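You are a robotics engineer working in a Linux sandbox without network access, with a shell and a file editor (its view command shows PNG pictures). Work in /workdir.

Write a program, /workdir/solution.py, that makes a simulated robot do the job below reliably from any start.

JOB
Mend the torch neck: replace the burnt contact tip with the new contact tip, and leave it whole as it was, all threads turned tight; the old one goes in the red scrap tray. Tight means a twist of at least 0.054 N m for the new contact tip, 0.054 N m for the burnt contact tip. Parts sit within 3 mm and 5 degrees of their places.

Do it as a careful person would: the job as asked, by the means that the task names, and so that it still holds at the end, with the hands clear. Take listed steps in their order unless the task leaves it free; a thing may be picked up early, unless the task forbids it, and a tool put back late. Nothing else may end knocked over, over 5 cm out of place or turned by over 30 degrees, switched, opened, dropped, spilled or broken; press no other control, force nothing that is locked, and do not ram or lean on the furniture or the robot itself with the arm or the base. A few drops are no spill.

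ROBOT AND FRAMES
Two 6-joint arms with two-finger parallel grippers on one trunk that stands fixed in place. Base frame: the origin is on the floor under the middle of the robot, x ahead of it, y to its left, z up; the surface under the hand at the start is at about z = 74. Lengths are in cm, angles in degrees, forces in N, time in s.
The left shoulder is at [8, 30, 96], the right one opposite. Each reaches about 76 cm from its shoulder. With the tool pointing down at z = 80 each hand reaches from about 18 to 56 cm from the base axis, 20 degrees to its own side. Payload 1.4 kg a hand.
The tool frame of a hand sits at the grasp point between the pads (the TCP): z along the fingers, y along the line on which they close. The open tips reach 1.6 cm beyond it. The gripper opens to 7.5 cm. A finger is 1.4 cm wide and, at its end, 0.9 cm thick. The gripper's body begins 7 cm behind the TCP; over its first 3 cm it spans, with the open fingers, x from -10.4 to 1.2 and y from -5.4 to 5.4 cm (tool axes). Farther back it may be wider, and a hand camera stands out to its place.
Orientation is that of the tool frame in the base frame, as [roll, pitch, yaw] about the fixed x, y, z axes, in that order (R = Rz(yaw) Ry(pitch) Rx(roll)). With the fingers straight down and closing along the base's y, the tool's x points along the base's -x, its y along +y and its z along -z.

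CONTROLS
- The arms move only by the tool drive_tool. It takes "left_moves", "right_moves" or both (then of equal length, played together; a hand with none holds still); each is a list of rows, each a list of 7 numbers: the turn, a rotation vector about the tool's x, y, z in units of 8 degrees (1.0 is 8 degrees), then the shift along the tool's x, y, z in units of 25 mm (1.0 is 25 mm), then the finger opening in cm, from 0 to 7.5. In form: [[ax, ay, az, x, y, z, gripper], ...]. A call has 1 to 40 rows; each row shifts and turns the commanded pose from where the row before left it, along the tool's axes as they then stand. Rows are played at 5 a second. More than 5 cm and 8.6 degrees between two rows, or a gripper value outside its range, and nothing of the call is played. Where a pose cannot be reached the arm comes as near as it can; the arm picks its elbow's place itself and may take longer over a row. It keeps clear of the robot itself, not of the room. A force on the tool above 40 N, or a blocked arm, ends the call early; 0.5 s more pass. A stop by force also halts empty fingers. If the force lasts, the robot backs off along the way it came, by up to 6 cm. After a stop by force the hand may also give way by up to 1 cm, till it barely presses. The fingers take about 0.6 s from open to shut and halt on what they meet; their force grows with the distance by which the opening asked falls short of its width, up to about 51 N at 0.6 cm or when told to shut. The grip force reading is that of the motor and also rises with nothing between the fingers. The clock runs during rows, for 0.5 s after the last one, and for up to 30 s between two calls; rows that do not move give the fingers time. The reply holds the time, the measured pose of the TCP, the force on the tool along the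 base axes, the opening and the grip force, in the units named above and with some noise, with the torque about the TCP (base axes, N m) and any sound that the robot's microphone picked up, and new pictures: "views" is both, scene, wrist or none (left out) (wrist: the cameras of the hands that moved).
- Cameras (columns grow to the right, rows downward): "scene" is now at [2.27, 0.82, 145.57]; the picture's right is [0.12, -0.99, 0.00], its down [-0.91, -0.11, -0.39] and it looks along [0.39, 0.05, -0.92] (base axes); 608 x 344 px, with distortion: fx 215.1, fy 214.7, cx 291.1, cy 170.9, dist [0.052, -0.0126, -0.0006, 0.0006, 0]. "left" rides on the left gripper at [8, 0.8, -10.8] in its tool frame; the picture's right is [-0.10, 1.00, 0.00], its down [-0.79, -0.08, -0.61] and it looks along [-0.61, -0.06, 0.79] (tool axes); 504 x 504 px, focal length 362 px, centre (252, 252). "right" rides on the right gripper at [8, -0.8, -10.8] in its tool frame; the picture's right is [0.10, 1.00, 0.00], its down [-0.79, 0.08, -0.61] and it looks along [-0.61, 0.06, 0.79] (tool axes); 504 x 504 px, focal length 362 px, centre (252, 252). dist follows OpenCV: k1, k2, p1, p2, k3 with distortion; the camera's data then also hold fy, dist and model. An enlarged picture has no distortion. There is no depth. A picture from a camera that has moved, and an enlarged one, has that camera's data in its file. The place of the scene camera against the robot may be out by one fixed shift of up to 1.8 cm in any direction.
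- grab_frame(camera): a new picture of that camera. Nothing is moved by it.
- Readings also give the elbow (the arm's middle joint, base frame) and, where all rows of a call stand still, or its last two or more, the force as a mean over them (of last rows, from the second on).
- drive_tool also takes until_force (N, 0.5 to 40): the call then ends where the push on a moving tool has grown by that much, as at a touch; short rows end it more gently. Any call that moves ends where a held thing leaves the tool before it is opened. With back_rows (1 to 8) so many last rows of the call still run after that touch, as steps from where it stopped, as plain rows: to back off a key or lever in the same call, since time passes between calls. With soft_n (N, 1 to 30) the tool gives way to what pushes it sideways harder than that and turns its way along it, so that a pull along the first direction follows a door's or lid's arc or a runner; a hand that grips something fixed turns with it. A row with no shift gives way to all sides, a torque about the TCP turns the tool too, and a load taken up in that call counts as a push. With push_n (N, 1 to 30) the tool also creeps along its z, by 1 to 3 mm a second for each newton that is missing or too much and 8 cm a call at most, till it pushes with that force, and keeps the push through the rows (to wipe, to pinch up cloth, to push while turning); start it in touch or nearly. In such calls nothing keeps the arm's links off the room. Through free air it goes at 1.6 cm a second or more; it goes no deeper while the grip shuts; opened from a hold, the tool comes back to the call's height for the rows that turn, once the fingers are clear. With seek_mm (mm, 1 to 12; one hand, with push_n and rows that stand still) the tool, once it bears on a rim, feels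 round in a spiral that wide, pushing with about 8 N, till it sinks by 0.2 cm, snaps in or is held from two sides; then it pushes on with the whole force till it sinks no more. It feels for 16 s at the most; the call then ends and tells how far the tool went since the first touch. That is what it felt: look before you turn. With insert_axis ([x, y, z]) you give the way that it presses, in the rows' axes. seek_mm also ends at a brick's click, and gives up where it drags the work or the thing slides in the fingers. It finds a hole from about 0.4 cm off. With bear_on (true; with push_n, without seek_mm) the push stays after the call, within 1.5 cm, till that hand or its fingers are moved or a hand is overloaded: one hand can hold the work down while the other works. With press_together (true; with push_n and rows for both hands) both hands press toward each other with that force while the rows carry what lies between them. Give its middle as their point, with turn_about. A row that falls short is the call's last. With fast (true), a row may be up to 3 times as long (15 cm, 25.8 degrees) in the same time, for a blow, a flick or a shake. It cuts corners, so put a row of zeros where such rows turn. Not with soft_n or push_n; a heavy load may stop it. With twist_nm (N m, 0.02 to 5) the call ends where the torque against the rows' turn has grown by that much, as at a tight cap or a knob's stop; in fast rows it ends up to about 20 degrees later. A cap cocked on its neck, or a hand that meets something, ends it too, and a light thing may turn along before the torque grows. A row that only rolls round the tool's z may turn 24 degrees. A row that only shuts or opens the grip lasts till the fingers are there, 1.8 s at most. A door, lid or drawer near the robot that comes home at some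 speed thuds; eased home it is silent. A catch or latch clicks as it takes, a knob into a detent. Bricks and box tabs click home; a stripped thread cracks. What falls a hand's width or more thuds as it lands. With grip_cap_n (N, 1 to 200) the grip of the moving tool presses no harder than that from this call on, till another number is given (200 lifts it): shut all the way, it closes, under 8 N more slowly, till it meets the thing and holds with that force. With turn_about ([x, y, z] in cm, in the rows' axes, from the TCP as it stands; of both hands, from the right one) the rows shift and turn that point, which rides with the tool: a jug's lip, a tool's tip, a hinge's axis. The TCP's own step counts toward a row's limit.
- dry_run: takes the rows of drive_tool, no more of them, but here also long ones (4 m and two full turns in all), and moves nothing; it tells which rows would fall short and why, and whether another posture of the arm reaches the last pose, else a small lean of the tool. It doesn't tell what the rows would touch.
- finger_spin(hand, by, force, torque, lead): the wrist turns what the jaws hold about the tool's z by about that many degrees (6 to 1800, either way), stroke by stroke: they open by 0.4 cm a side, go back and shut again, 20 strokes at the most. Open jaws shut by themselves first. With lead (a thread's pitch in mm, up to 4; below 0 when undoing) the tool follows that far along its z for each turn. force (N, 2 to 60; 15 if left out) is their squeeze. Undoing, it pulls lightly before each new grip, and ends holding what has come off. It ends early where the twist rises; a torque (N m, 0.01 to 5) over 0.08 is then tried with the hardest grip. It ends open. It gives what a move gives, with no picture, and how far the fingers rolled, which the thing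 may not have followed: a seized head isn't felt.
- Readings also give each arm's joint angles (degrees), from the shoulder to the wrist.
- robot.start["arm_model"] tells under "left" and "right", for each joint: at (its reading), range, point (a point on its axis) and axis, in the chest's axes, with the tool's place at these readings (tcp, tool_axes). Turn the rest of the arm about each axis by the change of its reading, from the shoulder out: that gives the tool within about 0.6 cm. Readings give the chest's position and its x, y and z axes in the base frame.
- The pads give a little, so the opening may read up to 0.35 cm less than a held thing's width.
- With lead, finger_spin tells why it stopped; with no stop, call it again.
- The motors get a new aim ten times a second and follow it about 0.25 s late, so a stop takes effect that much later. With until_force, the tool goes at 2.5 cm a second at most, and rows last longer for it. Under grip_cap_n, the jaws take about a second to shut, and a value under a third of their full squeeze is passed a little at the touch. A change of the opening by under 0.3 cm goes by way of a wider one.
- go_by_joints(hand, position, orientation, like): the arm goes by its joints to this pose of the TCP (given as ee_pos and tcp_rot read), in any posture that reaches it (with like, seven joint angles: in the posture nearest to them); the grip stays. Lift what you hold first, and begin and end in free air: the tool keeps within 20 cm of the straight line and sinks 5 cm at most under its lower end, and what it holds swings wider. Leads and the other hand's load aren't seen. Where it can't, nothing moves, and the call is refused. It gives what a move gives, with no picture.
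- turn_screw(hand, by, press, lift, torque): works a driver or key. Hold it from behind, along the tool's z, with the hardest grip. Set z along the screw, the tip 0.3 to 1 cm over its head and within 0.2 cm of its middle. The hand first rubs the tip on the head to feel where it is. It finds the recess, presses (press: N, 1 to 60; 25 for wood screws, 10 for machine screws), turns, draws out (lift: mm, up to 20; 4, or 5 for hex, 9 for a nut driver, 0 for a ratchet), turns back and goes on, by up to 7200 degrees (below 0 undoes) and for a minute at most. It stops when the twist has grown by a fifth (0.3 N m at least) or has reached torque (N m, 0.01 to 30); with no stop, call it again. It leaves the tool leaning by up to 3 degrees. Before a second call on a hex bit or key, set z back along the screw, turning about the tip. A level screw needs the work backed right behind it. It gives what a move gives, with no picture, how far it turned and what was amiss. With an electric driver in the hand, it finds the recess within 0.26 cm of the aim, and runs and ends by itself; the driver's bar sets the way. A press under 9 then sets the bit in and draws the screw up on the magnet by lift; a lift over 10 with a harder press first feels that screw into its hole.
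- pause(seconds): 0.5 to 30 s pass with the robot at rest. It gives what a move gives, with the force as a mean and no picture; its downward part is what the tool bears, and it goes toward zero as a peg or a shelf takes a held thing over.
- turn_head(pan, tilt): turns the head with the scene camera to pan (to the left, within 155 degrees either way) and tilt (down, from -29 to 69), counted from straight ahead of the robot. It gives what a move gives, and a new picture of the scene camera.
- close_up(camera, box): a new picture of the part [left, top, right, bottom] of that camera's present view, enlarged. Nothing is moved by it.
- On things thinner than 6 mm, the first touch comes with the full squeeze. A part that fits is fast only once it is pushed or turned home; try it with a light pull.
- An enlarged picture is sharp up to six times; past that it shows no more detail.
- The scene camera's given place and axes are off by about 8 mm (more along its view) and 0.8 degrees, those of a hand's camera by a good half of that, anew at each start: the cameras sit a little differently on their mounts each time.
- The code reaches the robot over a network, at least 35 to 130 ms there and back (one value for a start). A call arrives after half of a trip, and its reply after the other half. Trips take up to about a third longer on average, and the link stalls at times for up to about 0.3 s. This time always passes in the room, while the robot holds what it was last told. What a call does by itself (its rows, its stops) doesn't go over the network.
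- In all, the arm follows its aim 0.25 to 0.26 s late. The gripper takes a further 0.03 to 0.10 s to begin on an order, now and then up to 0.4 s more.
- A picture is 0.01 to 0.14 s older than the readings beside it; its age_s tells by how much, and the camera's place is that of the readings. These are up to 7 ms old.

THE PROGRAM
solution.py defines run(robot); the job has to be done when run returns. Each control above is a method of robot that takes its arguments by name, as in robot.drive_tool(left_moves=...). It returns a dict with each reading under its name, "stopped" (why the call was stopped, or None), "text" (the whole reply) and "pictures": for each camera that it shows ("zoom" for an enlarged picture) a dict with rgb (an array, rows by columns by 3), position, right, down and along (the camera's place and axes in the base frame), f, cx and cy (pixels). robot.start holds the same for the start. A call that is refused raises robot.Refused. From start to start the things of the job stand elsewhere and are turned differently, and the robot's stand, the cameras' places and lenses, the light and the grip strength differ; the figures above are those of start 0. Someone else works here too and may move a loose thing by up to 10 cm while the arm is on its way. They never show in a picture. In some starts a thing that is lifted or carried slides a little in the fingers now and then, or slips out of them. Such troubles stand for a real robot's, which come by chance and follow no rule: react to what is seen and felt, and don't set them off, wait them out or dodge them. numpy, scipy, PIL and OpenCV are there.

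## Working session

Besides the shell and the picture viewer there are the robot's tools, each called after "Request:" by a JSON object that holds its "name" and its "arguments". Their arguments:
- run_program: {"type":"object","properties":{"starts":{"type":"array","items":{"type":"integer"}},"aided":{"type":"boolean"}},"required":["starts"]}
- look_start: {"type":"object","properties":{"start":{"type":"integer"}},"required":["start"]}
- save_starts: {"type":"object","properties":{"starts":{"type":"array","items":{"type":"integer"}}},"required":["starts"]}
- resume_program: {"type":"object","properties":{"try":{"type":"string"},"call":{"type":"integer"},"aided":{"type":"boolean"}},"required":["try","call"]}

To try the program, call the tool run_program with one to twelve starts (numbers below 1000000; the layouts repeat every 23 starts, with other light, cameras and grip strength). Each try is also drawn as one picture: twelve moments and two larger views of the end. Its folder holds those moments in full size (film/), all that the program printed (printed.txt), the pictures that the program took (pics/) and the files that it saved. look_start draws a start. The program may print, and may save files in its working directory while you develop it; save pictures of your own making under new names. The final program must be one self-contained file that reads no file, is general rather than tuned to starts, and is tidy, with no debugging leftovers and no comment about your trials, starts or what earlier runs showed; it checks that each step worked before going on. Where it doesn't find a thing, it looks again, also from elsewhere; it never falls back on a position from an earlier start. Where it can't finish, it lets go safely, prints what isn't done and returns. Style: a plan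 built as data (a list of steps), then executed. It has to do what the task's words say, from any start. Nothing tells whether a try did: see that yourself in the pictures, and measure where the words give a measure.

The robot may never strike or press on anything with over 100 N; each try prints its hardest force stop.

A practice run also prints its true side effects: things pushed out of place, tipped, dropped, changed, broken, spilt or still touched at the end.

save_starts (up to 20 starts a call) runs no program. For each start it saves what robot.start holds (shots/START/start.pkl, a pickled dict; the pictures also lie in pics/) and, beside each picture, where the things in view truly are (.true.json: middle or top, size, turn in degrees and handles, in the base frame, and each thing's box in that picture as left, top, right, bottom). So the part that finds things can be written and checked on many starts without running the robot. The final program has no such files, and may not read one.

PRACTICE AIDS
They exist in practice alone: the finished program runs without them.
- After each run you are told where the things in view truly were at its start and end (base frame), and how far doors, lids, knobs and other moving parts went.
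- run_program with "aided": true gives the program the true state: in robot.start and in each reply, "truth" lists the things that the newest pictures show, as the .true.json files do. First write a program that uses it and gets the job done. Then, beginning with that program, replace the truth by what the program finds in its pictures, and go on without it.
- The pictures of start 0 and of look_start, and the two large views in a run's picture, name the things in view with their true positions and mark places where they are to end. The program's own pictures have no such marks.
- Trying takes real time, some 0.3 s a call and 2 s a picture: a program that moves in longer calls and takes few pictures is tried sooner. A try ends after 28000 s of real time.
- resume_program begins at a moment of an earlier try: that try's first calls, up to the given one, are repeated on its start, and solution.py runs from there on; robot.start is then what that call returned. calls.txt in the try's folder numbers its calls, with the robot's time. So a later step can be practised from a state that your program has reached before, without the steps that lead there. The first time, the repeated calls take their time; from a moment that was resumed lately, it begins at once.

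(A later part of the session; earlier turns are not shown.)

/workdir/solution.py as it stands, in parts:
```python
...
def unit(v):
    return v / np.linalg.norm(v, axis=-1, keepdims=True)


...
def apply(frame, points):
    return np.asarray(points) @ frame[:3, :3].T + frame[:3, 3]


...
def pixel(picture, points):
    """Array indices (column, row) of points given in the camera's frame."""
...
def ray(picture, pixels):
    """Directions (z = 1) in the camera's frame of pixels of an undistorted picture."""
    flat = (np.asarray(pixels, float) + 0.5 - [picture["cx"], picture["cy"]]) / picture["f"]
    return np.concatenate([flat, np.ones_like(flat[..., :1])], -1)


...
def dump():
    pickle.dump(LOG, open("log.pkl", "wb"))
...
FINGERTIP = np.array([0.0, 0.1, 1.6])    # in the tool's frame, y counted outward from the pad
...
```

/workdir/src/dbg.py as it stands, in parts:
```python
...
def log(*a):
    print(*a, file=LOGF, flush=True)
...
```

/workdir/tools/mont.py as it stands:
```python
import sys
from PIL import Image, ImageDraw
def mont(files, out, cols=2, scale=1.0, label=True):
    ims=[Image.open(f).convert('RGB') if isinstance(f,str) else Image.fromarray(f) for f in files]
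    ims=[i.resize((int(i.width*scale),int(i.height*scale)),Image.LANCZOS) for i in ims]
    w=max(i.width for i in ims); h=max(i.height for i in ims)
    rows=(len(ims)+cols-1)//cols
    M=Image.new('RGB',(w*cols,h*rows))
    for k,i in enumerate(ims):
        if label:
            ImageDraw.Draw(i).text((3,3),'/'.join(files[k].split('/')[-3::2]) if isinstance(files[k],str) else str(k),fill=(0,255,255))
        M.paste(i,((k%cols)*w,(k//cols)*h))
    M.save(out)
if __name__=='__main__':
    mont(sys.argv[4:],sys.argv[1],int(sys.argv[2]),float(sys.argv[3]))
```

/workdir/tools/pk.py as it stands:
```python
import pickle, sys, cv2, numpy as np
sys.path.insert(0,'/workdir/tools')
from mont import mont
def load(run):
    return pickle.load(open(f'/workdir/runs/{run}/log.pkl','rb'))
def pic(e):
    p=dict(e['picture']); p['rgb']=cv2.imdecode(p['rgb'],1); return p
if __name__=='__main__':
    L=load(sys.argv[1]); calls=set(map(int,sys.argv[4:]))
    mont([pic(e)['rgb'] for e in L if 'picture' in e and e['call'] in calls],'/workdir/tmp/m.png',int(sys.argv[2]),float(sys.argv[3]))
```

Request:
{"name": "run_program", "arguments": {"starts": [0,1,2,3,4,5,6,7,8,9,10,11], "aided": true}}

```text
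start 0: the program ran to its end; ended at 28 s after 22 calls; force stops 0; side effects: none; picture: runs/023_start0/film.png
truly, at the start (base frame, cm): new contact tip middle [52.5, -8.3, 76.1], turned -7.0 degrees; gas nozzle middle [44.9, -8.0, 87.9], turned -90.0 degrees; red scrap tray top [34.4, 11.0, 74.4], turned 90.0 degrees; yellow plug middle [37.0, 45.5, 74.7], turned 0.0 degrees; blue plug middle [44.8, 45.1, 74.7], turned 0.0 degrees; red plug middle [40.9, 47.7, 74.7], turned 0.0 degrees; green plug middle [29.2, 44.7, 74.7], turned 0.0 degrees; black plug middle [33.1, 47.1, 74.7], turned 0.0 degrees; red scrap tray middle [34.4, 11.0, 75.4], turned -90.0 degrees; leaflet middle [66.0, 0.5, 87.3], turned -91.0 degrees
truly, at the end (base frame, cm): new contact tip middle [52.5, -8.3, 76.1], turned -7.0 degrees; gas nozzle middle [44.9, -8.0, 87.9], turned -90.0 degrees; burnt contact tip middle [44.9, -8.0, 88.9], turned -90.0 degrees; red scrap tray top [34.4, 11.0, 74.4], turned 90.0 degrees; green plug middle [29.2, 44.7, 74.7], turned 0.0 degrees; black plug middle [33.1, 47.1, 74.7], turned 0.0 degrees; yellow plug middle [37.0, 45.5, 74.7], turned 0.0 degrees; red plug middle [40.9, 47.7, 74.7], turned 0.0 degrees; blue plug middle [44.8, 45.1, 74.7], turned 0.0 degrees; red scrap tray middle [34.4, 11.0, 75.4], turned -90.0 degrees

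start 1: the program ran to its end; ended at 27 s after 22 calls; force stops 0; side effects: none; picture: runs/023_start1/film.png
truly, at the start (base frame, cm): new contact tip middle [47.4, -21.2, 76.1], turned -42.0 degrees; gas nozzle middle [44.9, -3.0, 87.9], turned -90.0 degrees; red scrap tray top [34.4, 16.0, 74.4], turned 90.0 degrees; red scrap tray middle [34.4, 16.0, 75.4], turned -90.0 degrees; yellow plug middle [37.0, 50.5, 74.7], turned 0.0 degrees; blue plug middle [44.8, 50.1, 74.7], turned 0.0 degrees; green plug middle [29.2, 49.7, 74.7], turned 0.0 degrees; red plug middle [40.9, 52.7, 74.7], turned 0.0 degrees; black plug middle [33.1, 52.1, 74.7], turned 0.0 degrees; leaflet middle [63.6, -4.1, 87.3], turned -89.0 degrees
truly, at the end (base frame, cm): new contact tip middle [47.4, -21.2, 76.1], turned -42.0 degrees; gas nozzle middle [44.9, -3.0, 87.9], turned -90.0 degrees; burnt contact tip middle [44.9, -3.0, 88.9], turned -90.0 degrees; red scrap tray top [34.4, 16.0, 74.4], turned 90.0 degrees; green plug middle [29.2, 49.7, 74.7], turned 0.0 degrees; yellow plug middle [37.0, 50.5, 74.7], turned 0.0 degrees; black plug middle [33.1, 52.1, 74.7], turned 0.0 degrees; red plug middle [40.9, 52.7, 74.7], turned 0.0 degrees; blue plug middle [44.8, 50.1, 74.7], turned 0.0 degrees; red scrap tray middle [34.4, 16.0, 75.4], turned -90.0 degrees

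start 2: the program ran to its end; ended at 27 s after 22 calls; force stops 0; side effects: none; picture: runs/023_start2/film.png
truly, at the start (base frame, cm): new contact tip middle [42.5, 1.4, 76.1], turned 45.0 degrees; gas nozzle middle [44.9, 7.0, 87.9], turned -90.0 degrees; red scrap tray top [34.4, 26.0, 74.4], turned 90.0 degrees; red scrap tray middle [34.4, 26.0, 75.4], turned -90.0 degrees; blue plug middle [44.8, 60.1, 74.7], turned 0.0 degrees; yellow plug middle [37.0, 60.5, 74.7], turned 0.0 degrees; leaflet middle [71.8, 17.6, 87.3], turned -71.0 degrees; red plug middle [40.9, 62.7, 74.7], turned 0.0 degrees
truly, at the end (base frame, cm): new contact tip middle [42.5, 1.4, 76.1], turned 45.0 degrees; gas nozzle middle [44.9, 7.0, 87.9], turned -90.0 degrees; burnt contact tip middle [44.9, 7.0, 88.9], turned -90.0 degrees; red scrap tray top [34.4, 26.0, 74.4], turned 90.0 degrees; red scrap tray middle [34.4, 26.0, 75.4], turned -90.0 degrees; green plug middle [29.2, 59.7, 74.7], turned 0.0 degrees; yellow plug middle [37.0, 60.5, 74.7], turned 0.0 degrees; black plug middle [33.1, 62.1, 74.7], turned 0.0 degrees; blue plug middle [44.8, 60.1, 74.7], turned 0.0 degrees

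start 3: the program crashed; ended at 26 s after 19 calls; force stops 0; side effects: none; picture: runs/023_start3/film.png
truly, at the start (base frame, cm): gas nozzle middle [44.9, 7.0, 87.9], turned -90.0 degrees; red scrap tray top [36.6, 4.9, 74.4], turned 49.0 degrees; red scrap tray middle [36.6, 4.9, 75.4], turned -131.0 degrees; blue plug middle [44.8, 60.1, 74.7], turned 0.0 degrees
truly, at the end (base frame, cm): gas nozzle middle [44.9, 7.0, 87.9], turned -90.0 degrees; red scrap tray top [36.6, 4.9, 74.4], turned 49.0 degrees; yellow plug middle [37.0, 60.5, 74.7], turned 0.0 degrees; black plug middle [33.1, 62.1, 74.7], turned 0.0 degrees; red scrap tray middle [36.6, 4.9, 75.4], turned -131.0 degrees
Traceback (most recent call last):
  File "solution.py", line 693, in run
    try: main(Spy(robot))
         ~~~~^^^^^^^^^^^^
  File "solution.py", line 689, in main
    T=[t['centre'] for t in r['truth']+robot.start['truth'] if t['name']=='new contact tip'][0];N=truth(robot.start,'gas nozzle')
      ~~~~~~~~~~~~~~~~~~~~~~~~~~~~~~~~~~~~~~~~~~~~~~~~~~~~~~~~~~~~~~~~~~~~~~~~~~~~~~~~~~~~~~^^^
IndexError: list index out of range

start 4: the program ran to its end; ended at 27 s after 22 calls; force stops 0; side effects: none; picture: runs/023_start4/film.png
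truly, at the start (base frame, cm): new contact tip middle [51.0, 7.6, 76.1], turned 132.0 degrees; gas nozzle middle [48.0, 1.3, 87.9], turned -45.0 degrees; red scrap tray top [48.2, -10.9, 74.4], turned 83.0 degrees; leaflet middle [62.7, 32.5, 87.3], turned -35.0 degrees; red scrap tray middle [48.2, -10.9, 75.4], turned -97.0 degrees
truly, at the end (base frame, cm): new contact tip middle [51.0, 7.6, 76.1], turned 132.0 degrees; gas nozzle middle [48.0, 1.3, 87.9], turned -45.0 degrees; burnt contact tip middle [48.0, 1.3, 88.9], turned -45.0 degrees; red scrap tray top [48.2, -10.9, 74.4], turned 83.0 degrees; leaflet middle [62.7, 32.5, 87.3], turned -35.0 degrees; red scrap tray middle [48.2, -10.9, 75.4], turned -97.0 degrees

start 5: the program crashed; ended at 27 s after 19 calls; force stops 0; side effects: none; picture: runs/023_start5/film.png
truly, at the start (base frame, cm): gas nozzle middle [44.9, -3.0, 87.9], turned -90.0 degrees; red scrap tray top [34.4, 16.0, 74.4], turned 90.0 degrees; red scrap tray middle [34.4, 16.0, 75.4], turned -90.0 degrees; yellow plug middle [37.0, 50.5, 74.7], turned 0.0 degrees; blue plug middle [44.8, 50.1, 74.7], turned 0.0 degrees; green plug middle [29.2, 49.7, 74.7], turned 0.0 degrees; red plug middle [40.9, 52.7, 74.7], turned 0.0 degrees; black plug middle [33.1, 52.1, 74.7], turned 0.0 degrees; leaflet middle [74.5, -5.0, 87.3], turned -79.0 degrees
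truly, at the end (base frame, cm): gas nozzle middle [44.9, -3.0, 87.9], turned -90.0 degrees; red scrap tray top [34.4, 16.0, 74.4], turned 90.0 degrees; green plug middle [29.2, 49.7, 74.7], turned 0.0 degrees; yellow plug middle [37.0, 50.5, 74.7], turned 0.0 degrees; black plug middle [33.1, 52.1, 74.7], turned 0.0 degrees; red scrap tray middle [34.4, 16.0, 75.4], turned -90.0 degrees; red plug middle [40.9, 52.7, 74.7], turned 0.0 degrees; blue plug middle [44.8, 50.1, 74.7], turned 0.0 degrees
Traceback (most recent call last):
  File "solution.py", line 693, in run
    try: main(Spy(robot))
         ~~~~^^^^^^^^^^^^
  File "solution.py", line 689, in main
    T=[t['centre'] for t in r['truth']+robot.start['truth'] if t['name']=='new contact tip'][0];N=truth(robot.start,'gas nozzle')
      ~~~~~~~~~~~~~~~~~~~~~~~~~~~~~~~~~~~~~~~~~~~~~~~~~~~~~~~~~~~~~~~~~~~~~~~~~~~~~~~~~~~~~~^^^
IndexError: list index out of range

start 6: the program ran to its end; ended at 26 s after 22 calls; force stops 0; side effects: none; picture: runs/023_start6/film.png
truly, at the start (base frame, cm): new contact tip middle [49.4, -21.4, 76.1], turned 2.0 degrees; gas nozzle middle [44.9, -13.0, 87.9], turned -90.0 degrees; red scrap tray top [34.4, 6.0, 74.4], turned 90.0 degrees; yellow plug middle [37.0, 40.5, 74.7], turned 0.0 degrees; blue plug middle [44.8, 40.1, 74.7], turned 0.0 degrees; red plug middle [40.9, 42.7, 74.7], turned 0.0 degrees; black plug middle [33.1, 42.1, 74.7], turned 0.0 degrees; green plug middle [29.2, 39.7, 74.7], turned 0.0 degrees; red scrap tray middle [34.4, 6.0, 75.4], turned -90.0 degrees; leaflet middle [74.3, -3.8, 87.3], turned -74.0 degrees
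truly, at the end (base frame, cm): new contact tip middle [49.4, -21.4, 76.1], turned 2.0 degrees; gas nozzle middle [44.9, -13.0, 87.9], turned -90.0 degrees; burnt contact tip middle [44.9, -13.0, 88.9], turned -90.0 degrees; red scrap tray top [34.4, 6.0, 74.4], turned 90.0 degrees; green plug middle [29.2, 39.7, 74.7], turned 0.0 degrees; black plug middle [33.1, 42.1, 74.7], turned 0.0 degrees; yellow plug middle [37.0, 40.5, 74.7], turned 0.0 degrees; red plug middle [40.9, 42.7, 74.7], turned 0.0 degrees; blue plug middle [44.8, 40.1, 74.7], turned 0.0 degrees; red scrap tray middle [34.4, 6.0, 75.4], turned -90.0 degrees

start 7: the program ran to its end; ended at 26 s after 22 calls; force stops 0; side effects: none; picture: runs/023_start7/film.png
truly, at the start (base frame, cm): new contact tip middle [50.1, -2.1, 76.1], turned -72.0 degrees; gas nozzle middle [39.9, -3.0, 87.9], turned -90.0 degrees; red scrap tray top [29.4, 16.0, 74.4], turned 90.0 degrees; red scrap tray middle [29.4, 16.0, 75.4], turned -90.0 degrees; blue plug middle [39.8, 50.1, 74.7], turned 0.0 degrees; leaflet middle [63.2, -3.0, 87.3], turned -89.0 degrees
truly, at the end (base frame, cm): new contact tip middle [50.1, -2.1, 76.1], turned -72.0 degrees; gas nozzle middle [39.9, -3.0, 87.9], turned -90.0 degrees; burnt contact tip middle [39.9, -3.0, 88.9], turned -90.0 degrees; red scrap tray top [29.4, 16.0, 74.4], turned 90.0 degrees; yellow plug middle [32.0, 50.5, 74.7], turned 0.0 degrees; green plug middle [24.2, 49.7, 74.7], turned 0.0 degrees; black plug middle [28.1, 52.1, 74.7], turned 0.0 degrees; blue plug middle [39.8, 50.1, 74.7], turned 0.0 degrees; red plug middle [35.9, 52.7, 74.7], turned 0.0 degrees; red scrap tray middle [29.4, 16.0, 75.4], turned -90.0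 degrees

start 8: the program ran to its end; ended at 26 s after 22 calls; force stops 0; side effects: none; picture: runs/023_start8/film.png
truly, at the start (base frame, cm): new contact tip middle [38.5, -1.2, 76.1], turned 35.0 degrees; gas nozzle middle [39.9, 2.0, 87.9], turned -90.0 degrees; red scrap tray top [29.4, 21.0, 74.4], turned 90.0 degrees; red scrap tray middle [29.4, 21.0, 75.4], turned -90.0 degrees; blue plug middle [39.8, 55.1, 74.7], turned 0.0 degrees; yellow plug middle [32.0, 55.5, 74.7], turned 0.0 degrees; red plug middle [35.9, 57.7, 74.7], turned 0.0 degrees; leaflet middle [67.0, 3.0, 87.3], turned -71.0 degrees
truly, at the end (base frame, cm): new contact tip middle [38.5, -1.2, 76.1], turned 35.0 degrees; gas nozzle middle [39.9, 2.0, 87.9], turned -90.0 degrees; burnt contact tip middle [39.9, 2.0, 88.9], turned -90.0 degrees; red scrap tray top [29.4, 21.0, 74.4], turned 90.0 degrees; red scrap tray middle [29.4, 21.0, 75.4], turned -90.0 degrees; green plug middle [24.2, 54.7, 74.7], turned 0.0 degrees; yellow plug middle [32.0, 55.5, 74.7], turned 0.0 degrees; black plug middle [28.1, 57.1, 74.7], turned 0.0 degrees; blue plug middle [39.8, 55.1, 74.7], turned 0.0 degrees; red plug middle [35.9, 57.7, 74.7], turned 0.0 degrees

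start 9: the program ran to its end; ended at 27 s after 22 calls; force stops 0; side effects: none; picture: runs/023_start9/film.png
truly, at the start (base frame, cm): new contact tip middle [43.5, -4.9, 76.1], turned 59.0 degrees; gas nozzle middle [44.9, -3.0, 87.9], turned -90.0 degrees; red scrap tray top [34.4, 16.0, 74.4], turned 90.0 degrees; red scrap tray middle [34.4, 16.0, 75.4], turned -90.0 degrees; yellow plug middle [37.0, 50.5, 74.7], turned 0.0 degrees; blue plug middle [44.8, 50.1, 74.7], turned 0.0 degrees; red plug middle [40.9, 52.7, 74.7], turned 0.0 degrees; leaflet middle [73.2, -12.7, 87.3], turned -96.0 degrees
truly, at the end (base frame, cm): new contact tip middle [43.5, -4.9, 76.1], turned 59.0 degrees; gas nozzle middle [44.9, -3.0, 87.9], turned -90.0 degrees; burnt contact tip middle [44.9, -3.0, 88.9], turned -90.0 degrees; red scrap tray top [34.4, 16.0, 74.4], turned 90.0 degrees; green plug middle [29.2, 49.7, 74.7], turned 0.0 degrees; yellow plug middle [37.0, 50.5, 74.7], turned 0.0 degrees; black plug middle [33.1, 52.1, 74.7], turned 0.0 degrees; red plug middle [40.9, 52.7, 74.7], turned 0.0 degrees; red scrap tray middle [34.4, 16.0, 75.4], turned -90.0 degrees; blue plug middle [44.8, 50.1, 74.7], turned 0.0 degrees

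start 10: the program ran to its end; ended at 27 s after 22 calls; force stops 0; side effects: none; picture: runs/023_start10/film.png
truly, at the start (base frame, cm): new contact tip middle [40.4, -13.8, 76.1], turned -81.0 degrees; gas nozzle middle [43.8, -12.7, 87.9], turned -135.0 degrees; red scrap tray top [49.8, 8.2, 74.4], turned 45.0 degrees; leaflet middle [61.4, -24.8, 87.3], turned -119.0 degrees; red scrap tray middle [49.8, 8.2, 75.4], turned -135.0 degrees; green plug middle [69.9, 35.6, 74.7], turned -45.0 degrees; black plug middle [74.4, 34.6, 74.7], turned -45.0 degrees; yellow plug middle [76.0, 30.7, 74.7], turned -45.0 degrees; red plug middle [80.3, 29.5, 74.7], turned -45.0 degrees; blue plug middle [81.2, 24.9, 74.7], turned -45.0 degrees
truly, at the end (base frame, cm): new contact tip middle [40.4, -13.8, 76.1], turned -81.0 degrees; gas nozzle middle [43.8, -12.7, 87.9], turned -135.0 degrees; burnt contact tip middle [43.8, -12.7, 88.9], turned -135.0 degrees; red scrap tray top [49.8, 8.2, 74.4], turned 45.0 degrees; leaflet middle [61.4, -24.8, 87.3], turned -119.0 degrees; red scrap tray middle [49.8, 8.2, 75.4], turned -135.0 degrees

start 11: the program ran to its end; ended at 27 s after 22 calls; force stops 0; side effects: none; picture: runs/023_start11/film.png
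truly, at the start (base frame, cm): new contact tip middle [29.6, -0.5, 76.1], turned -91.0 degrees; gas nozzle middle [34.9, 7.0, 87.9], turned -90.0 degrees; red scrap tray top [24.4, 26.0, 74.4], turned 90.0 degrees; red scrap tray middle [24.4, 26.0, 75.4], turned -90.0 degrees; leaflet middle [65.6, 14.1, 87.3], turned -92.0 degrees; yellow plug middle [27.0, 60.5, 74.7], turned 0.0 degrees; red plug middle [30.9, 62.7, 74.7], turned 0.0 degrees; green plug middle [19.2, 59.7, 74.7], turned 0.0 degrees; black plug middle [23.1, 62.1, 74.7], turned 0.0 degrees
truly, at the end (base frame, cm): new contact tip middle [29.6, -0.5, 76.1], turned -91.0 degrees; gas nozzle middle [34.9, 7.0, 87.9], turned -90.0 degrees; burnt contact tip middle [34.9, 7.0, 88.9], turned -90.0 degrees; red scrap tray top [24.4, 26.0, 74.4], turned 90.0 degrees; red scrap tray middle [24.4, 26.0, 75.4], turned -90.0 degrees; blue plug middle [34.8, 60.1, 74.7], turned 0.0 degrees; yellow plug middle [27.0, 60.5, 74.7], turned 0.0 degrees; green plug middle [19.2, 59.7, 74.7], turned 0.0 degrees; red plug middle [30.9, 62.7, 74.7], turned 0.0 degrees; black plug middle [23.1, 62.1, 74.7], turned 0.0 degrees; leaflet middle [65.6, 14.1, 87.3], turned -92.0 degrees
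```

Request:
{"name": "run_program", "arguments": {"starts": [12,13,14,15,16,17,18,19,20,21,22], "aided": true}}

```text
start 12: the program ran to its end; ended at 27 s after 22 calls; force stops 0; side effects: none; picture: runs/024_start12/film.png
truly, at the start (base frame, cm): new contact tip middle [27.2, 3.1, 76.1], turned -80.0 degrees; gas nozzle middle [39.9, -3.0, 87.9], turned -90.0 degrees; red scrap tray top [30.1, -12.9, 74.4], turned -14.0 degrees; red scrap tray middle [30.1, -12.9, 75.4], turned 166.0 degrees; blue plug middle [39.8, 50.1, 74.7], turned 0.0 degrees; yellow plug middle [32.0, 50.5, 74.7], turned 0.0 degrees; red plug middle [35.9, 52.7, 74.7], turned 0.0 degrees; leaflet middle [65.5, -4.0, 87.3], turned -69.0 degrees
truly, at the end (base frame, cm): new contact tip middle [27.2, 3.1, 76.1], turned -80.0 degrees; gas nozzle middle [39.9, -3.0, 87.9], turned -90.0 degrees; burnt contact tip middle [39.9, -3.0, 88.9], turned -90.0 degrees; red scrap tray top [30.1, -12.9, 74.4], turned -14.0 degrees; yellow plug middle [32.0, 50.5, 74.7], turned 0.0 degrees; green plug middle [24.2, 49.7, 74.7], turned 0.0 degrees; black plug middle [28.1, 52.1, 74.7], turned 0.0 degrees; blue plug middle [39.8, 50.1, 74.7], turned 0.0 degrees; red plug middle [35.9, 52.7, 74.7], turned 0.0 degrees; red scrap tray middle [30.1, -12.9, 75.4], turned 166.0 degrees

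start 13: the program ran to its end; ended at 26 s after 22 calls; force stops 0; side effects: none; picture: runs/024_start13/film.png
truly, at the start (base frame, cm): new contact tip middle [34.3, -21.8, 76.1], turned -3.0 degrees; gas nozzle middle [39.9, -8.0, 87.9], turned -90.0 degrees; red scrap tray top [29.4, 11.0, 74.4], turned 90.0 degrees; blue plug middle [39.8, 45.1, 74.7], turned 0.0 degrees; yellow plug middle [32.0, 45.5, 74.7], turned 0.0 degrees; red plug middle [35.9, 47.7, 74.7], turned 0.0 degrees; black plug middle [28.1, 47.1, 74.7], turned 0.0 degrees; green plug middle [24.2, 44.7, 74.7], turned 0.0 degrees; red scrap tray middle [29.4, 11.0, 75.4], turned -90.0 degrees; leaflet middle [73.9, -1.3, 87.3], turned -97.0 degrees
truly, at the end (base frame, cm): new contact tip middle [34.3, -21.8, 76.1], turned -3.0 degrees; gas nozzle middle [39.9, -8.0, 87.9], turned -90.0 degrees; burnt contact tip middle [39.9, -8.0, 88.9], turned -90.0 degrees; red scrap tray top [29.4, 11.0, 74.4], turned 90.0 degrees; yellow plug middle [32.0, 45.5, 74.7], turned 0.0 degrees; green plug middle [24.2, 44.7, 74.7], turned 0.0 degrees; black plug middle [28.1, 47.1, 74.7], turned 0.0 degrees; red plug middle [35.9, 47.7, 74.7], turned 0.0 degrees; blue plug middle [39.8, 45.1, 74.7], turned 0.0 degrees; red scrap tray middle [29.4, 11.0, 75.4], turned -90.0 degrees

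start 14: the program ran to its end; ended at 26 s after 22 calls; force stops 0; side effects: none; picture: runs/024_start14/film.png
truly, at the start (base frame, cm): new contact tip middle [38.1, -5.4, 76.1], turned -173.0 degrees; gas nozzle middle [39.9, 2.0, 87.9], turned -90.0 degrees; red scrap tray top [30.6, 4.4, 74.4], turned -84.0 degrees; blue plug middle [39.8, 55.1, 74.7], turned 0.0 degrees; red scrap tray middle [30.6, 4.4, 75.4], turned 96.0 degrees; leaflet middle [65.9, -5.8, 87.3], turned -92.0 degrees
truly, at the end (base frame, cm): new contact tip middle [38.1, -5.4, 76.1], turned -173.0 degrees; gas nozzle middle [39.9, 2.0, 87.9], turned -90.0 degrees; burnt contact tip middle [39.9, 2.0, 88.9], turned -90.0 degrees; red scrap tray top [30.6, 4.4, 74.4], turned -84.0 degrees; green plug middle [24.2, 54.7, 74.7], turned 0.0 degrees; yellow plug middle [32.0, 55.5, 74.7], turned 0.0 degrees; black plug middle [28.1, 57.1, 74.7], turned 0.0 degrees; blue plug middle [39.8, 55.1, 74.7], turned 0.0 degrees; red plug middle [35.9, 57.7, 74.7], turned 0.0 degrees; red scrap tray middle [30.6, 4.4, 75.4], turned 96.0 degrees

start 15: the program ran to its end; ended at 26 s after 22 calls; force stops 0; side effects: none; picture: runs/024_start15/film.png
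truly, at the start (base frame, cm): new contact tip middle [43.5, -17.8, 76.1], turned -87.0 degrees; gas nozzle middle [44.9, -13.0, 87.9], turned -90.0 degrees; red scrap tray top [34.4, 6.0, 74.4], turned 90.0 degrees; yellow plug middle [37.0, 40.5, 74.7], turned 0.0 degrees; blue plug middle [44.8, 40.1, 74.7], turned 0.0 degrees; red plug middle [40.9, 42.7, 74.7], turned 0.0 degrees; black plug middle [33.1, 42.1, 74.7], turned 0.0 degrees; green plug middle [29.2, 39.7, 74.7], turned 0.0 degrees; red scrap tray middle [34.4, 6.0, 75.4], turned -90.0 degrees; leaflet middle [64.1, -1.1, 87.3], turned -94.0 degrees
truly, at the end (base frame, cm): new contact tip middle [43.5, -17.8, 76.1], turned -87.0 degrees; gas nozzle middle [44.9, -13.0, 87.9], turned -90.0 degrees; burnt contact tip middle [44.9, -13.0, 88.9], turned -90.0 degrees; red scrap tray top [34.4, 6.0, 74.4], turned 90.0 degrees; green plug middle [29.2, 39.7, 74.7], turned 0.0 degrees; black plug middle [33.1, 42.1, 74.7], turned 0.0 degrees; yellow plug middle [37.0, 40.5, 74.7], turned 0.0 degrees; red plug middle [40.9, 42.7, 74.7], turned 0.0 degrees; blue plug middle [44.8, 40.1, 74.7], turned 0.0 degrees; red scrap tray middle [34.4, 6.0, 75.4], turned -90.0 degrees

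start 16: the program ran to its end; ended at 27 s after 22 calls; force stops 0; side effects: none; picture: runs/024_start16/film.png
truly, at the start (base frame, cm): new contact tip middle [37.4, -17.4, 76.1], turned -164.0 degrees; gas nozzle middle [36.7, -12.7, 87.9], turned -135.0 degrees; red scrap tray top [42.7, 8.2, 74.4], turned 45.0 degrees; leaflet middle [54.5, -41.0, 87.3], turned -129.0 degrees; red scrap tray middle [42.7, 8.2, 75.4], turned -135.0 degrees; green plug middle [62.9, 35.6, 74.7], turned -45.0 degrees; black plug middle [67.3, 34.6, 74.7], turned -45.0 degrees; yellow plug middle [68.9, 30.7, 74.7], turned -45.0 degrees; red plug middle [73.3, 29.5, 74.7], turned -45.0 degrees; blue plug middle [74.2, 24.9, 74.7], turned -45.0 degrees
truly, at the end (base frame, cm): new contact tip middle [37.4, -17.4, 76.1], turned -164.0 degrees; gas nozzle middle [36.7, -12.7, 87.9], turned -135.0 degrees; burnt contact tip middle [36.7, -12.7, 88.9], turned -135.0 degrees; red scrap tray top [42.7, 8.2, 74.4], turned 45.0 degrees; leaflet middle [54.5, -41.0, 87.3], turned -129.0 degrees; red scrap tray middle [42.7, 8.2, 75.4], turned -135.0 degrees; green plug middle [62.9, 35.6, 74.7], turned -45.0 degrees; black plug middle [67.3, 34.6, 74.7], turned -45.0 degrees

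start 17: the program ran to its end; ended at 28 s after 22 calls; force stops 0; side effects: none; picture: runs/024_start17/film.png
truly, at the start (base frame, cm): new contact tip middle [44.8, 2.1, 76.1], turned 45.0 degrees; gas nozzle middle [39.9, 7.0, 87.9], turned -90.0 degrees; red scrap tray top [29.4, 26.0, 74.4], turned 90.0 degrees; red scrap tray middle [29.4, 26.0, 75.4], turned -90.0 degrees; leaflet middle [63.3, -6.3, 87.3], turned -76.0 degrees
truly, at the end (base frame, cm): new contact tip middle [44.8, 2.1, 76.1], turned 45.0 degrees; gas nozzle middle [39.9, 7.0, 87.9], turned -90.0 degrees; burnt contact tip middle [39.9, 7.0, 88.9], turned -90.0 degrees; red scrap tray top [29.4, 26.0, 74.4], turned 90.0 degrees; red scrap tray middle [29.4, 26.0, 75.4], turned -90.0 degrees; green plug middle [24.2, 59.7, 74.7], turned 0.0 degrees; yellow plug middle [32.0, 60.5, 74.7], turned 0.0 degrees; black plug middle [28.1, 62.1, 74.7], turned 0.0 degrees; red plug middle [35.9, 62.7, 74.7], turned 0.0 degrees

start 18: the program ran to its end; ended at 25 s after 22 calls; force stops 0; side effects: none; picture: runs/024_start18/film.png
truly, at the start (base frame, cm): new contact tip middle [43.0, -13.3, 76.1], turned -112.0 degrees; gas nozzle middle [44.9, 2.0, 87.9], turned -90.0 degrees; red scrap tray top [34.4, 21.0, 74.4], turned 90.0 degrees; red scrap tray middle [34.4, 21.0, 75.4], turned -90.0 degrees; blue plug middle [44.8, 55.1, 74.7], turned 0.0 degrees; yellow plug middle [37.0, 55.5, 74.7], turned 0.0 degrees; green plug middle [29.2, 54.7, 74.7], turned 0.0 degrees; red plug middle [40.9, 57.7, 74.7], turned 0.0 degrees; black plug middle [33.1, 57.1, 74.7], turned 0.0 degrees; leaflet middle [68.6, 2.4, 87.3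], turned -98.0 degrees
truly, at the end (base frame, cm): gas nozzle middle [44.9, 2.0, 87.9], turned -90.0 degrees; burnt contact tip middle [44.9, 2.0, 88.9], turned -90.0 degrees; red scrap tray top [34.4, 21.0, 74.4], turned 90.0 degrees; red scrap tray middle [34.4, 21.0, 75.4], turned -90.0 degrees; green plug middle [29.2, 54.7, 74.7], turned 0.0 degrees; yellow plug middle [37.0, 55.5, 74.7], turned 0.0 degrees; black plug middle [33.1, 57.1, 74.7], turned 0.0 degrees; blue plug middle [44.8, 55.1, 74.7], turned 0.0 degrees; red plug middle [40.9, 57.7, 74.7], turned 0.0 degrees

start 19: the program ran to its end; ended at 28 s after 22 calls; force stops 0; side effects: none; picture: runs/024_start19/film.png
truly, at the start (base frame, cm): new contact tip middle [45.5, 3.6, 76.1], turned -174.0 degrees; gas nozzle middle [39.9, 7.0, 87.9], turned -90.0 degrees; red scrap tray top [29.4, 26.0, 74.4], turned 90.0 degrees; red scrap tray middle [29.4, 26.0, 75.4], turned -90.0 degrees; leaflet middle [61.8, 7.5, 87.3], turned -82.0 degrees
truly, at the end (base frame, cm): new contact tip middle [45.5, 3.6, 76.1], turned -174.0 degrees; gas nozzle middle [39.9, 7.0, 87.9], turned -90.0 degrees; burnt contact tip middle [39.9, 7.0, 88.9], turned -90.0 degrees; red scrap tray top [29.4, 26.0, 74.4], turned 90.0 degrees; red scrap tray middle [29.4, 26.0, 75.4], turned -90.0 degrees; green plug middle [24.2, 59.7, 74.7], turned 0.0 degrees; yellow plug middle [32.0, 60.5, 74.7], turned 0.0 degrees; red plug middle [35.9, 62.7, 74.7], turned 0.0 degrees; leaflet middle [61.8, 7.5, 87.3], turned -82.0 degrees

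start 20: the program ran to its end; ended at 27 s after 22 calls; force stops 0; side effects: none; picture: runs/024_start20/film.png
truly, at the start (base frame, cm): new contact tip middle [56.1, -24.9, 76.1], turned 20.0 degrees; gas nozzle middle [44.9, -13.0, 87.9], turned -90.0 degrees; red scrap tray top [34.4, 6.0, 74.4], turned 90.0 degrees; yellow plug middle [37.0, 40.5, 74.7], turned 0.0 degrees; blue plug middle [44.8, 40.1, 74.7], turned 0.0 degrees; red plug middle [40.9, 42.7, 74.7], turned 0.0 degrees; black plug middle [33.1, 42.1, 74.7], turned 0.0 degrees; green plug middle [29.2, 39.7, 74.7], turned 0.0 degrees; red scrap tray middle [34.4, 6.0, 75.4], turned -90.0 degrees; leaflet middle [67.1, -0.2, 87.3], turned -100.0 degrees
truly, at the end (base frame, cm): new contact tip middle [56.1, -24.9, 76.1], turned 20.0 degrees; gas nozzle middle [44.9, -13.0, 87.9], turned -90.0 degrees; burnt contact tip middle [44.9, -13.0, 88.9], turned -90.0 degrees; red scrap tray top [34.4, 6.0, 74.4], turned 90.0 degrees; green plug middle [29.2, 39.7, 74.7], turned 0.0 degrees; black plug middle [33.1, 42.1, 74.7], turned 0.0 degrees; yellow plug middle [37.0, 40.5, 74.7], turned 0.0 degrees; red plug middle [40.9, 42.7, 74.7], turned 0.0 degrees; blue plug middle [44.8, 40.1, 74.7], turned 0.0 degrees; red scrap tray middle [34.4, 6.0, 75.4], turned -90.0 degrees

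start 21: the program ran to its end; ended at 28 s after 22 calls; force stops 0; side effects: none; picture: runs/024_start21/film.png
truly, at the start (base frame, cm): new contact tip middle [41.5, -17.8, 76.1], turned 79.0 degrees; gas nozzle middle [43.8, -12.7, 87.9], turned -135.0 degrees; red scrap tray top [49.8, 8.2, 74.4], turned 45.0 degrees; red scrap tray middle [49.8, 8.2, 75.4], turned -135.0 degrees; leaflet middle [73.0, -27.6, 87.3], turned -135.0 degrees; green plug middle [69.9, 35.6, 74.7], turned -45.0 degrees; black plug middle [74.4, 34.6, 74.7], turned -45.0 degrees; yellow plug middle [76.0, 30.7, 74.7], turned -45.0 degrees; red plug middle [80.3, 29.5, 74.7], turned -45.0 degrees; blue plug middle [81.2, 24.9, 74.7], turned -45.0 degrees
truly, at the end (base frame, cm): new contact tip middle [41.5, -17.8, 76.1], turned 79.0 degrees; gas nozzle middle [43.8, -12.7, 87.9], turned -135.0 degrees; burnt contact tip middle [43.8, -12.7, 88.9], turned -135.0 degrees; red scrap tray top [49.8, 8.2, 74.4], turned 45.0 degrees; red scrap tray middle [49.8, 8.2, 75.4], turned -135.0 degrees

start 22: the program ran to its end; ended at 26 s after 22 calls; force stops 0; side effects: none; picture: runs/024_start22/film.png
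truly, at the start (base frame, cm): new contact tip middle [29.3, -5.8, 76.1], turned -14.0 degrees; gas nozzle middle [39.9, -3.0, 87.9], turned -90.0 degrees; red scrap tray top [48.7, -6.0, 74.4], turned 15.0 degrees; blue plug middle [39.8, 50.1, 74.7], turned 0.0 degrees; yellow plug middle [32.0, 50.5, 74.7], turned 0.0 degrees; red plug middle [35.9, 52.7, 74.7], turned 0.0 degrees; red scrap tray middle [48.7, -6.0, 75.4], turned -165.0 degrees; leaflet middle [72.4, -4.1, 87.3], turned -94.0 degrees
truly, at the end (base frame, cm): new contact tip middle [29.3, -5.8, 76.1], turned -14.0 degrees; gas nozzle middle [39.9, -3.0, 87.9], turned -90.0 degrees; burnt contact tip middle [39.9, -3.0, 88.9], turned -90.0 degrees; red scrap tray top [48.7, -6.0, 74.4], turned 15.0 degrees; yellow plug middle [32.0, 50.5, 74.7], turned 0.0 degrees; green plug middle [24.2, 49.7, 74.7], turned 0.0 degrees; black plug middle [28.1, 52.1, 74.7], turned 0.0 degrees; blue plug middle [39.8, 50.1, 74.7], turned 0.0 degrees; red plug middle [35.9, 52.7, 74.7], turned 0.0 degrees; red scrap tray middle [48.7, -6.0, 75.4], turned -165.0 degrees
```

```bash
cd /workdir
python3 - <<'E'
import sys;sys.path.insert(0,'tools')
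from pk import *
ims=[]
for r in ('023_start3','023_start5'):
    L=load(r);e=[e for e in L if e['kind']=='scene'][0];ims.append(pic(e)['rgb'][60:280,150:450])
mont(ims,'tmp/m.png',2,3)
E
grep -l "new contact" runs/005_start{3,5}/* runs/005_start{3,5}/pics/* 2>/dev/null; cat runs/005_start5/printed.txt | head; ls runs/005_start5/pics
```

```text
runs/005_start3/solution.py
runs/005_start5/solution.py
[{'name': 'gas nozzle', 'centre': [44.9, -3.0, 87.9], 'size': [2.5, 2.5, 6.9], 'yaw': -90.0, 'tilt': 0, 'foot_top_z': [84.4, 91.3]}, {'name': 'red scrap tray', 'top': [34.4, 16.0, 74.4], 'size': [11.6, 7.6], 'yaw': 90.0}, {'name': 'red scrap tray', 'centre': [34.4, 16.0, 75.4], 'size': [13.0, 9.0, 2.8], 'yaw': -90.0, 'tilt': 0, 'foot_top_z': [74.0, 76.8]}, {'name': 'yellow plug', 'centre': [37.0, 50.5, 74.7], 'size': [1.5, 1.5, 5.3], 'yaw': 0.0, 'tilt': 90, 'foot_top_z': [73.9, 75.6]}, {'name': 'blue plug', 'centre': [44.8, 50.1, 74.7], 'size': [1.5, 1.5, 5.3], 'yaw': 0.0, 'tilt': 90, 'foot_top_z': [73.9, 75.6]}, {'name': 'green plug', 'centre': [29.2, 49.7, 74.7], 'size': [1.5, 1.5, 5.3], 'yaw': 0.0, 'tilt': 90, 'foot_top_z': [73.9, 75.6]}, {'name': 'red plug', 'centre': [40.9, 52.7, 74.7], 'size': [1.5, 1.5, 5.3], 'yaw': 0.0, 'tilt': 90, 'foot_top_z': [73.9, 75.6]}, {'name': 'black plug', 'centre': [33.1, 52.1, 74.7], 'size': [1.5, 1.5, 5.3], 'yaw': 0.0, 'tilt': 90, 'foot_top_z': [73.9, 75.6]}, {'name': 'leaflet', 'centre': [74.5, -5.0, 87.3], 'size': [42.0, 19.3, 26.5], 'yaw': -79.0, 'tilt': 0, 'foot_top_z': [74.0, 100.5]}]
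12.20 times; it has an f, cx and cy of its own
000_left.json
000_left.png
000_right.json
000_right.png
000_scene.json
000_scene.png
001_zoom.json
001_zoom.png
002_zoom.json
002_zoom.png
```

View /workdir/tmp/m.png

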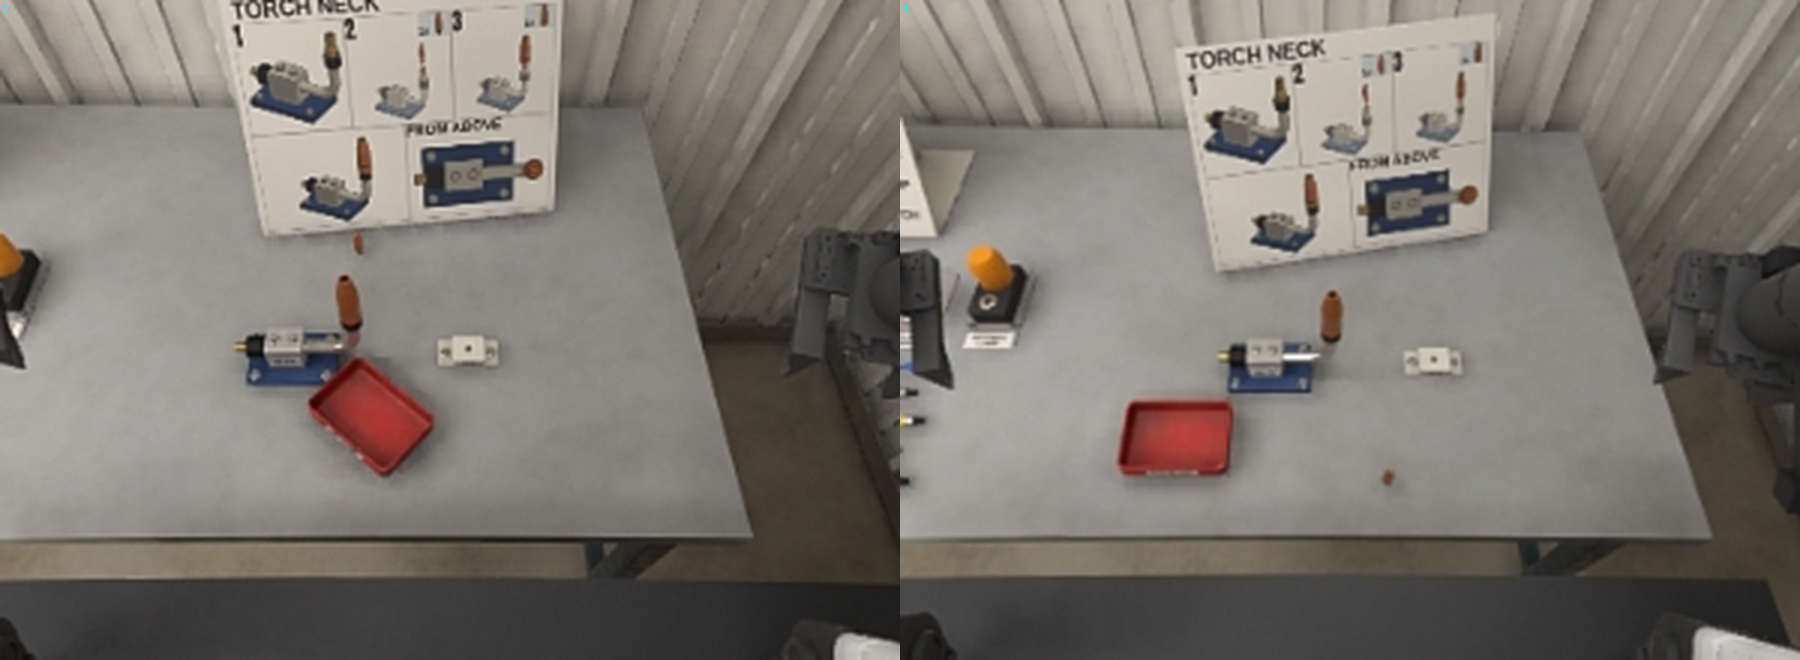

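```bash
cd /workdir && cat > tmp/f1.py <<'E'
import sys,glob;sys.path.insert(0,'tools');sys.path.insert(0,'.')
from pk import *;from off import *
import solution as S
from solution import *
def finger_end(picture,end,across3):
    rgb=cv2.GaussianBlur(picture["rgb"].astype(np.float32),(0,0),1.0)
    grey=rgb.max(2)
    across=unit(pixel(picture,end+0.1*across3)-pixel(picture,end));outward=np.array([across[1],-across[0]])
    shade=np.percentile(grey[-20:],15)
    dark=(grey<min(shade+35,(shade+np.percentile(grey[:300],70))/2))&(np.ptp(rgb,axis=2)<0.25*grey+6)
    dark=cv2.morphologyEx(dark.astype(np.uint8),cv2.MORPH_OPEN,cv2.getStructuringElement(cv2.MORPH_ELLIPSE,(9,9)))
    labels=cv2.connectedComponents(dark)[1]
    if not dark[-1].any(): return None,[0,0,0]
    spots=np.argwhere(labels==np.bincount(labels[-1][dark[-1]>0]).argmax())[:,::-1]
    height,scale=spots@outward,picture["f"]/end[2]
    top=height.max()
    if np.ptp(height)<0.8*scale: return None,[0,0,0]
    cap=spots[height>top-0.12*scale]
    widths=[np.ptp(spots[np.abs(height-top+d*scale)<1]@across)/scale for d in (0.1,0.4,0.7)]
    return ray(picture,(cap@across).mean()*across+top*outward),widths
R=[]
for n in range(23):
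    r=('023' if n<12 else '024')+f'_start{n}'
    for e in load(r):
        if e['kind']!='finger':continue
        tc=np.linalg.inv(e['eye']);end=apply(tc,FINGERTIP*[1,e['sign'],1]+[0,e['sign']*e['opening']/2,0])
        d,w=finger_end(pic(e),end,tc[:3,1])
        R.append((n,e['side'],e['sign'],e['opening'],d,w,e['eye']))
pickle.dump(R,open('tmp/fing.pkl','wb'))
for side in('left','right'):
  for o in (0,1):
    for sg in(-1,1):
        W=np.array([r[5] for r in R if r[1]==side and r[2]==sg and (r[3]>5)==o])
        m=np.median(W,0);print(side,o,sg,len(W),m,'bad',(np.abs(W-m).max(1)>.12).sum())
G={}
for r in R: G.setdefault(r[:2],[]).append(r)
out=[]
for k,g in G.items():
    ok=[r for r in g if r[4] is not None and np.abs(np.array(r[5])-([.37,.63,.9] if r[3]>5 else [.32,.45,.57])).max()<.13]
    if len(ok)<4: continue
    def f(x):
        return np.concatenate([(lambda p:p[:2]-r[4][:2]*p[2])(apply(np.linalg.inv(r[6]),x[:3]+[0,r[2]*(r[3]/2+x[3]),0])) for r in ok])
    s=least_squares(f,[0,0,1.6,.1]);out.append(np.r_[s.x,np.abs(s.fun).max()*10,k[1]=='left'])
out=np.array(out);print(len(out));print(out[:8]);print(out.mean(0),out.std(0));print(out[out[:,-1]==1].mean(0),out[out[:,-1]==0].mean(0))
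E
python3 tmp/f1.py
```

```text
left 0 -1 23 [0.33 0.53 0.75] bad 5
left 0 1 23 [0.32 0.46 0.61] bad 5
left 1 -1 23 [0.38 0.71 1.03] bad 1
left 1 1 23 [0.35 0.62 0.89] bad 3
right 0 -1 23 [0.32 0.44 0.55] bad 2
right 0 1 23 [0.33 0.53 0.73] bad 5
right 1 -1 23 [0.36 0.62 0.87] bad 4
right 1 1 23 [0.37 0.7  1.01] bad 4
4
[[-0.19 -0.19  1.99  0.14  0.06  0.  ]
 [ 0.54  0.14  2.5   0.17  0.13  1.  ]
 [ 0.55  0.1   1.52  0.16  0.24  0.  ]
 [ 1.12 -0.19  0.67  0.17  0.08  0.  ]]
[ 0.5  -0.04  1.67  0.16  0.13  0.25] [0.46 0.15 0.68 0.01 0.07 0.43]
[0.54 0.14 2.5  0.17 0.13 1.  ] [ 0.49 -0.09  1.39  0.16  0.13  0.  ]
```

```bash
cd /workdir && cat > tmp/f2.py <<'E'
import sys,glob;sys.path.insert(0,'tools');sys.path.insert(0,'.')
from pk import *
from solution import *
R=pickle.load(open('tmp/fing.pkl','rb'))
def good(r):
    if r[4] is None: return False
    lat=abs(r[2]*r[3]/2-r[6][1,3])
    return np.abs(np.array(r[5])-([.31,.41,.5]+lat*np.array([.013,.065,.115]))).max()<.1
G={}
for r in R: G.setdefault(r[:2],[]).append(r)
out=[]
for k,g in G.items():
    ok=[r for r in g if good(r)]
    if len(ok)<3: continue
    def f(x):
        return np.concatenate([(lambda p:p[:2]-r[4][:2]*p[2])(apply(np.linalg.inv(r[6]),x[:3]+[0,r[2]*(r[3]/2+.16),0])) for r in ok])
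    s=least_squares(f,[0,0,1.6]);out.append(np.r_[s.x,np.abs(s.fun).max()*10,k[1]=='left'])
out=np.array(out);print(len(out));print(out.mean(0),out.std(0),np.median(out,0));print(out[out[:,-1]==1].mean(0),out[out[:,-1]==0].mean(0))
bad=[i for i,r in enumerate(R) if not good(r)];print(len(bad),len(R))
P=[e for n in range(23) for e in load(('023' if n<12 else '024')+f'_start{n}') if e['kind']=='finger']
mont([pic(P[i])['rgb'] for i in bad[:24]],'tmp/m.png',8,.4)
for i in bad[:24]:print(R[i][0],np.array(R[i][5]),end='; ')
E
python3 tmp/f2.py
```

```text
39
[ 0.68 -0.05  1.45  0.17  0.51] [0.39 0.21 0.5  0.1  0.5 ] [ 0.68 -0.06  1.49  0.14  1.  ]
[ 0.71 -0.06  1.52  0.17  1.  ] [ 0.65 -0.03  1.37  0.17  0.  ]
37 184
0 [0.31 0.43 0.56]; 0 [1.45 1.34 1.06]; 1 [0.37 0.47 0.67]; 2 [0.37 0.65 0.93]; 3 [0.32 0.61 0.56]; 3 [0.35 1.39 1.59]; 3 [0.41 1.37 1.1 ]; 4 [0.32 1.09 1.16]; 5 [0.33 0.44 0.54]; 5 [0.41 1.23 2.13]; 6 [1.24 0.96 0.88]; 7 [0.42 0.87 1.28]; 7 [0.09 0.44 0.67]; 8 [0.55 1.1  1.16]; 10 [0.34 0.44 0.79]; 10 [0.33 0.44 0.57]; 11 [0.34 0.57 0.85]; 11 [0.37 0.6  0.83]; 12 [0.19 0.2  0.16]; 13 [0.14 0.34 0.45]; 14 [0.31 1.58 1.2 ]; 14 [0.5  0.42 0.56]; 14 [0.35 0.51 0.56]; 14 [0.4  0.62 0.73]; 
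```

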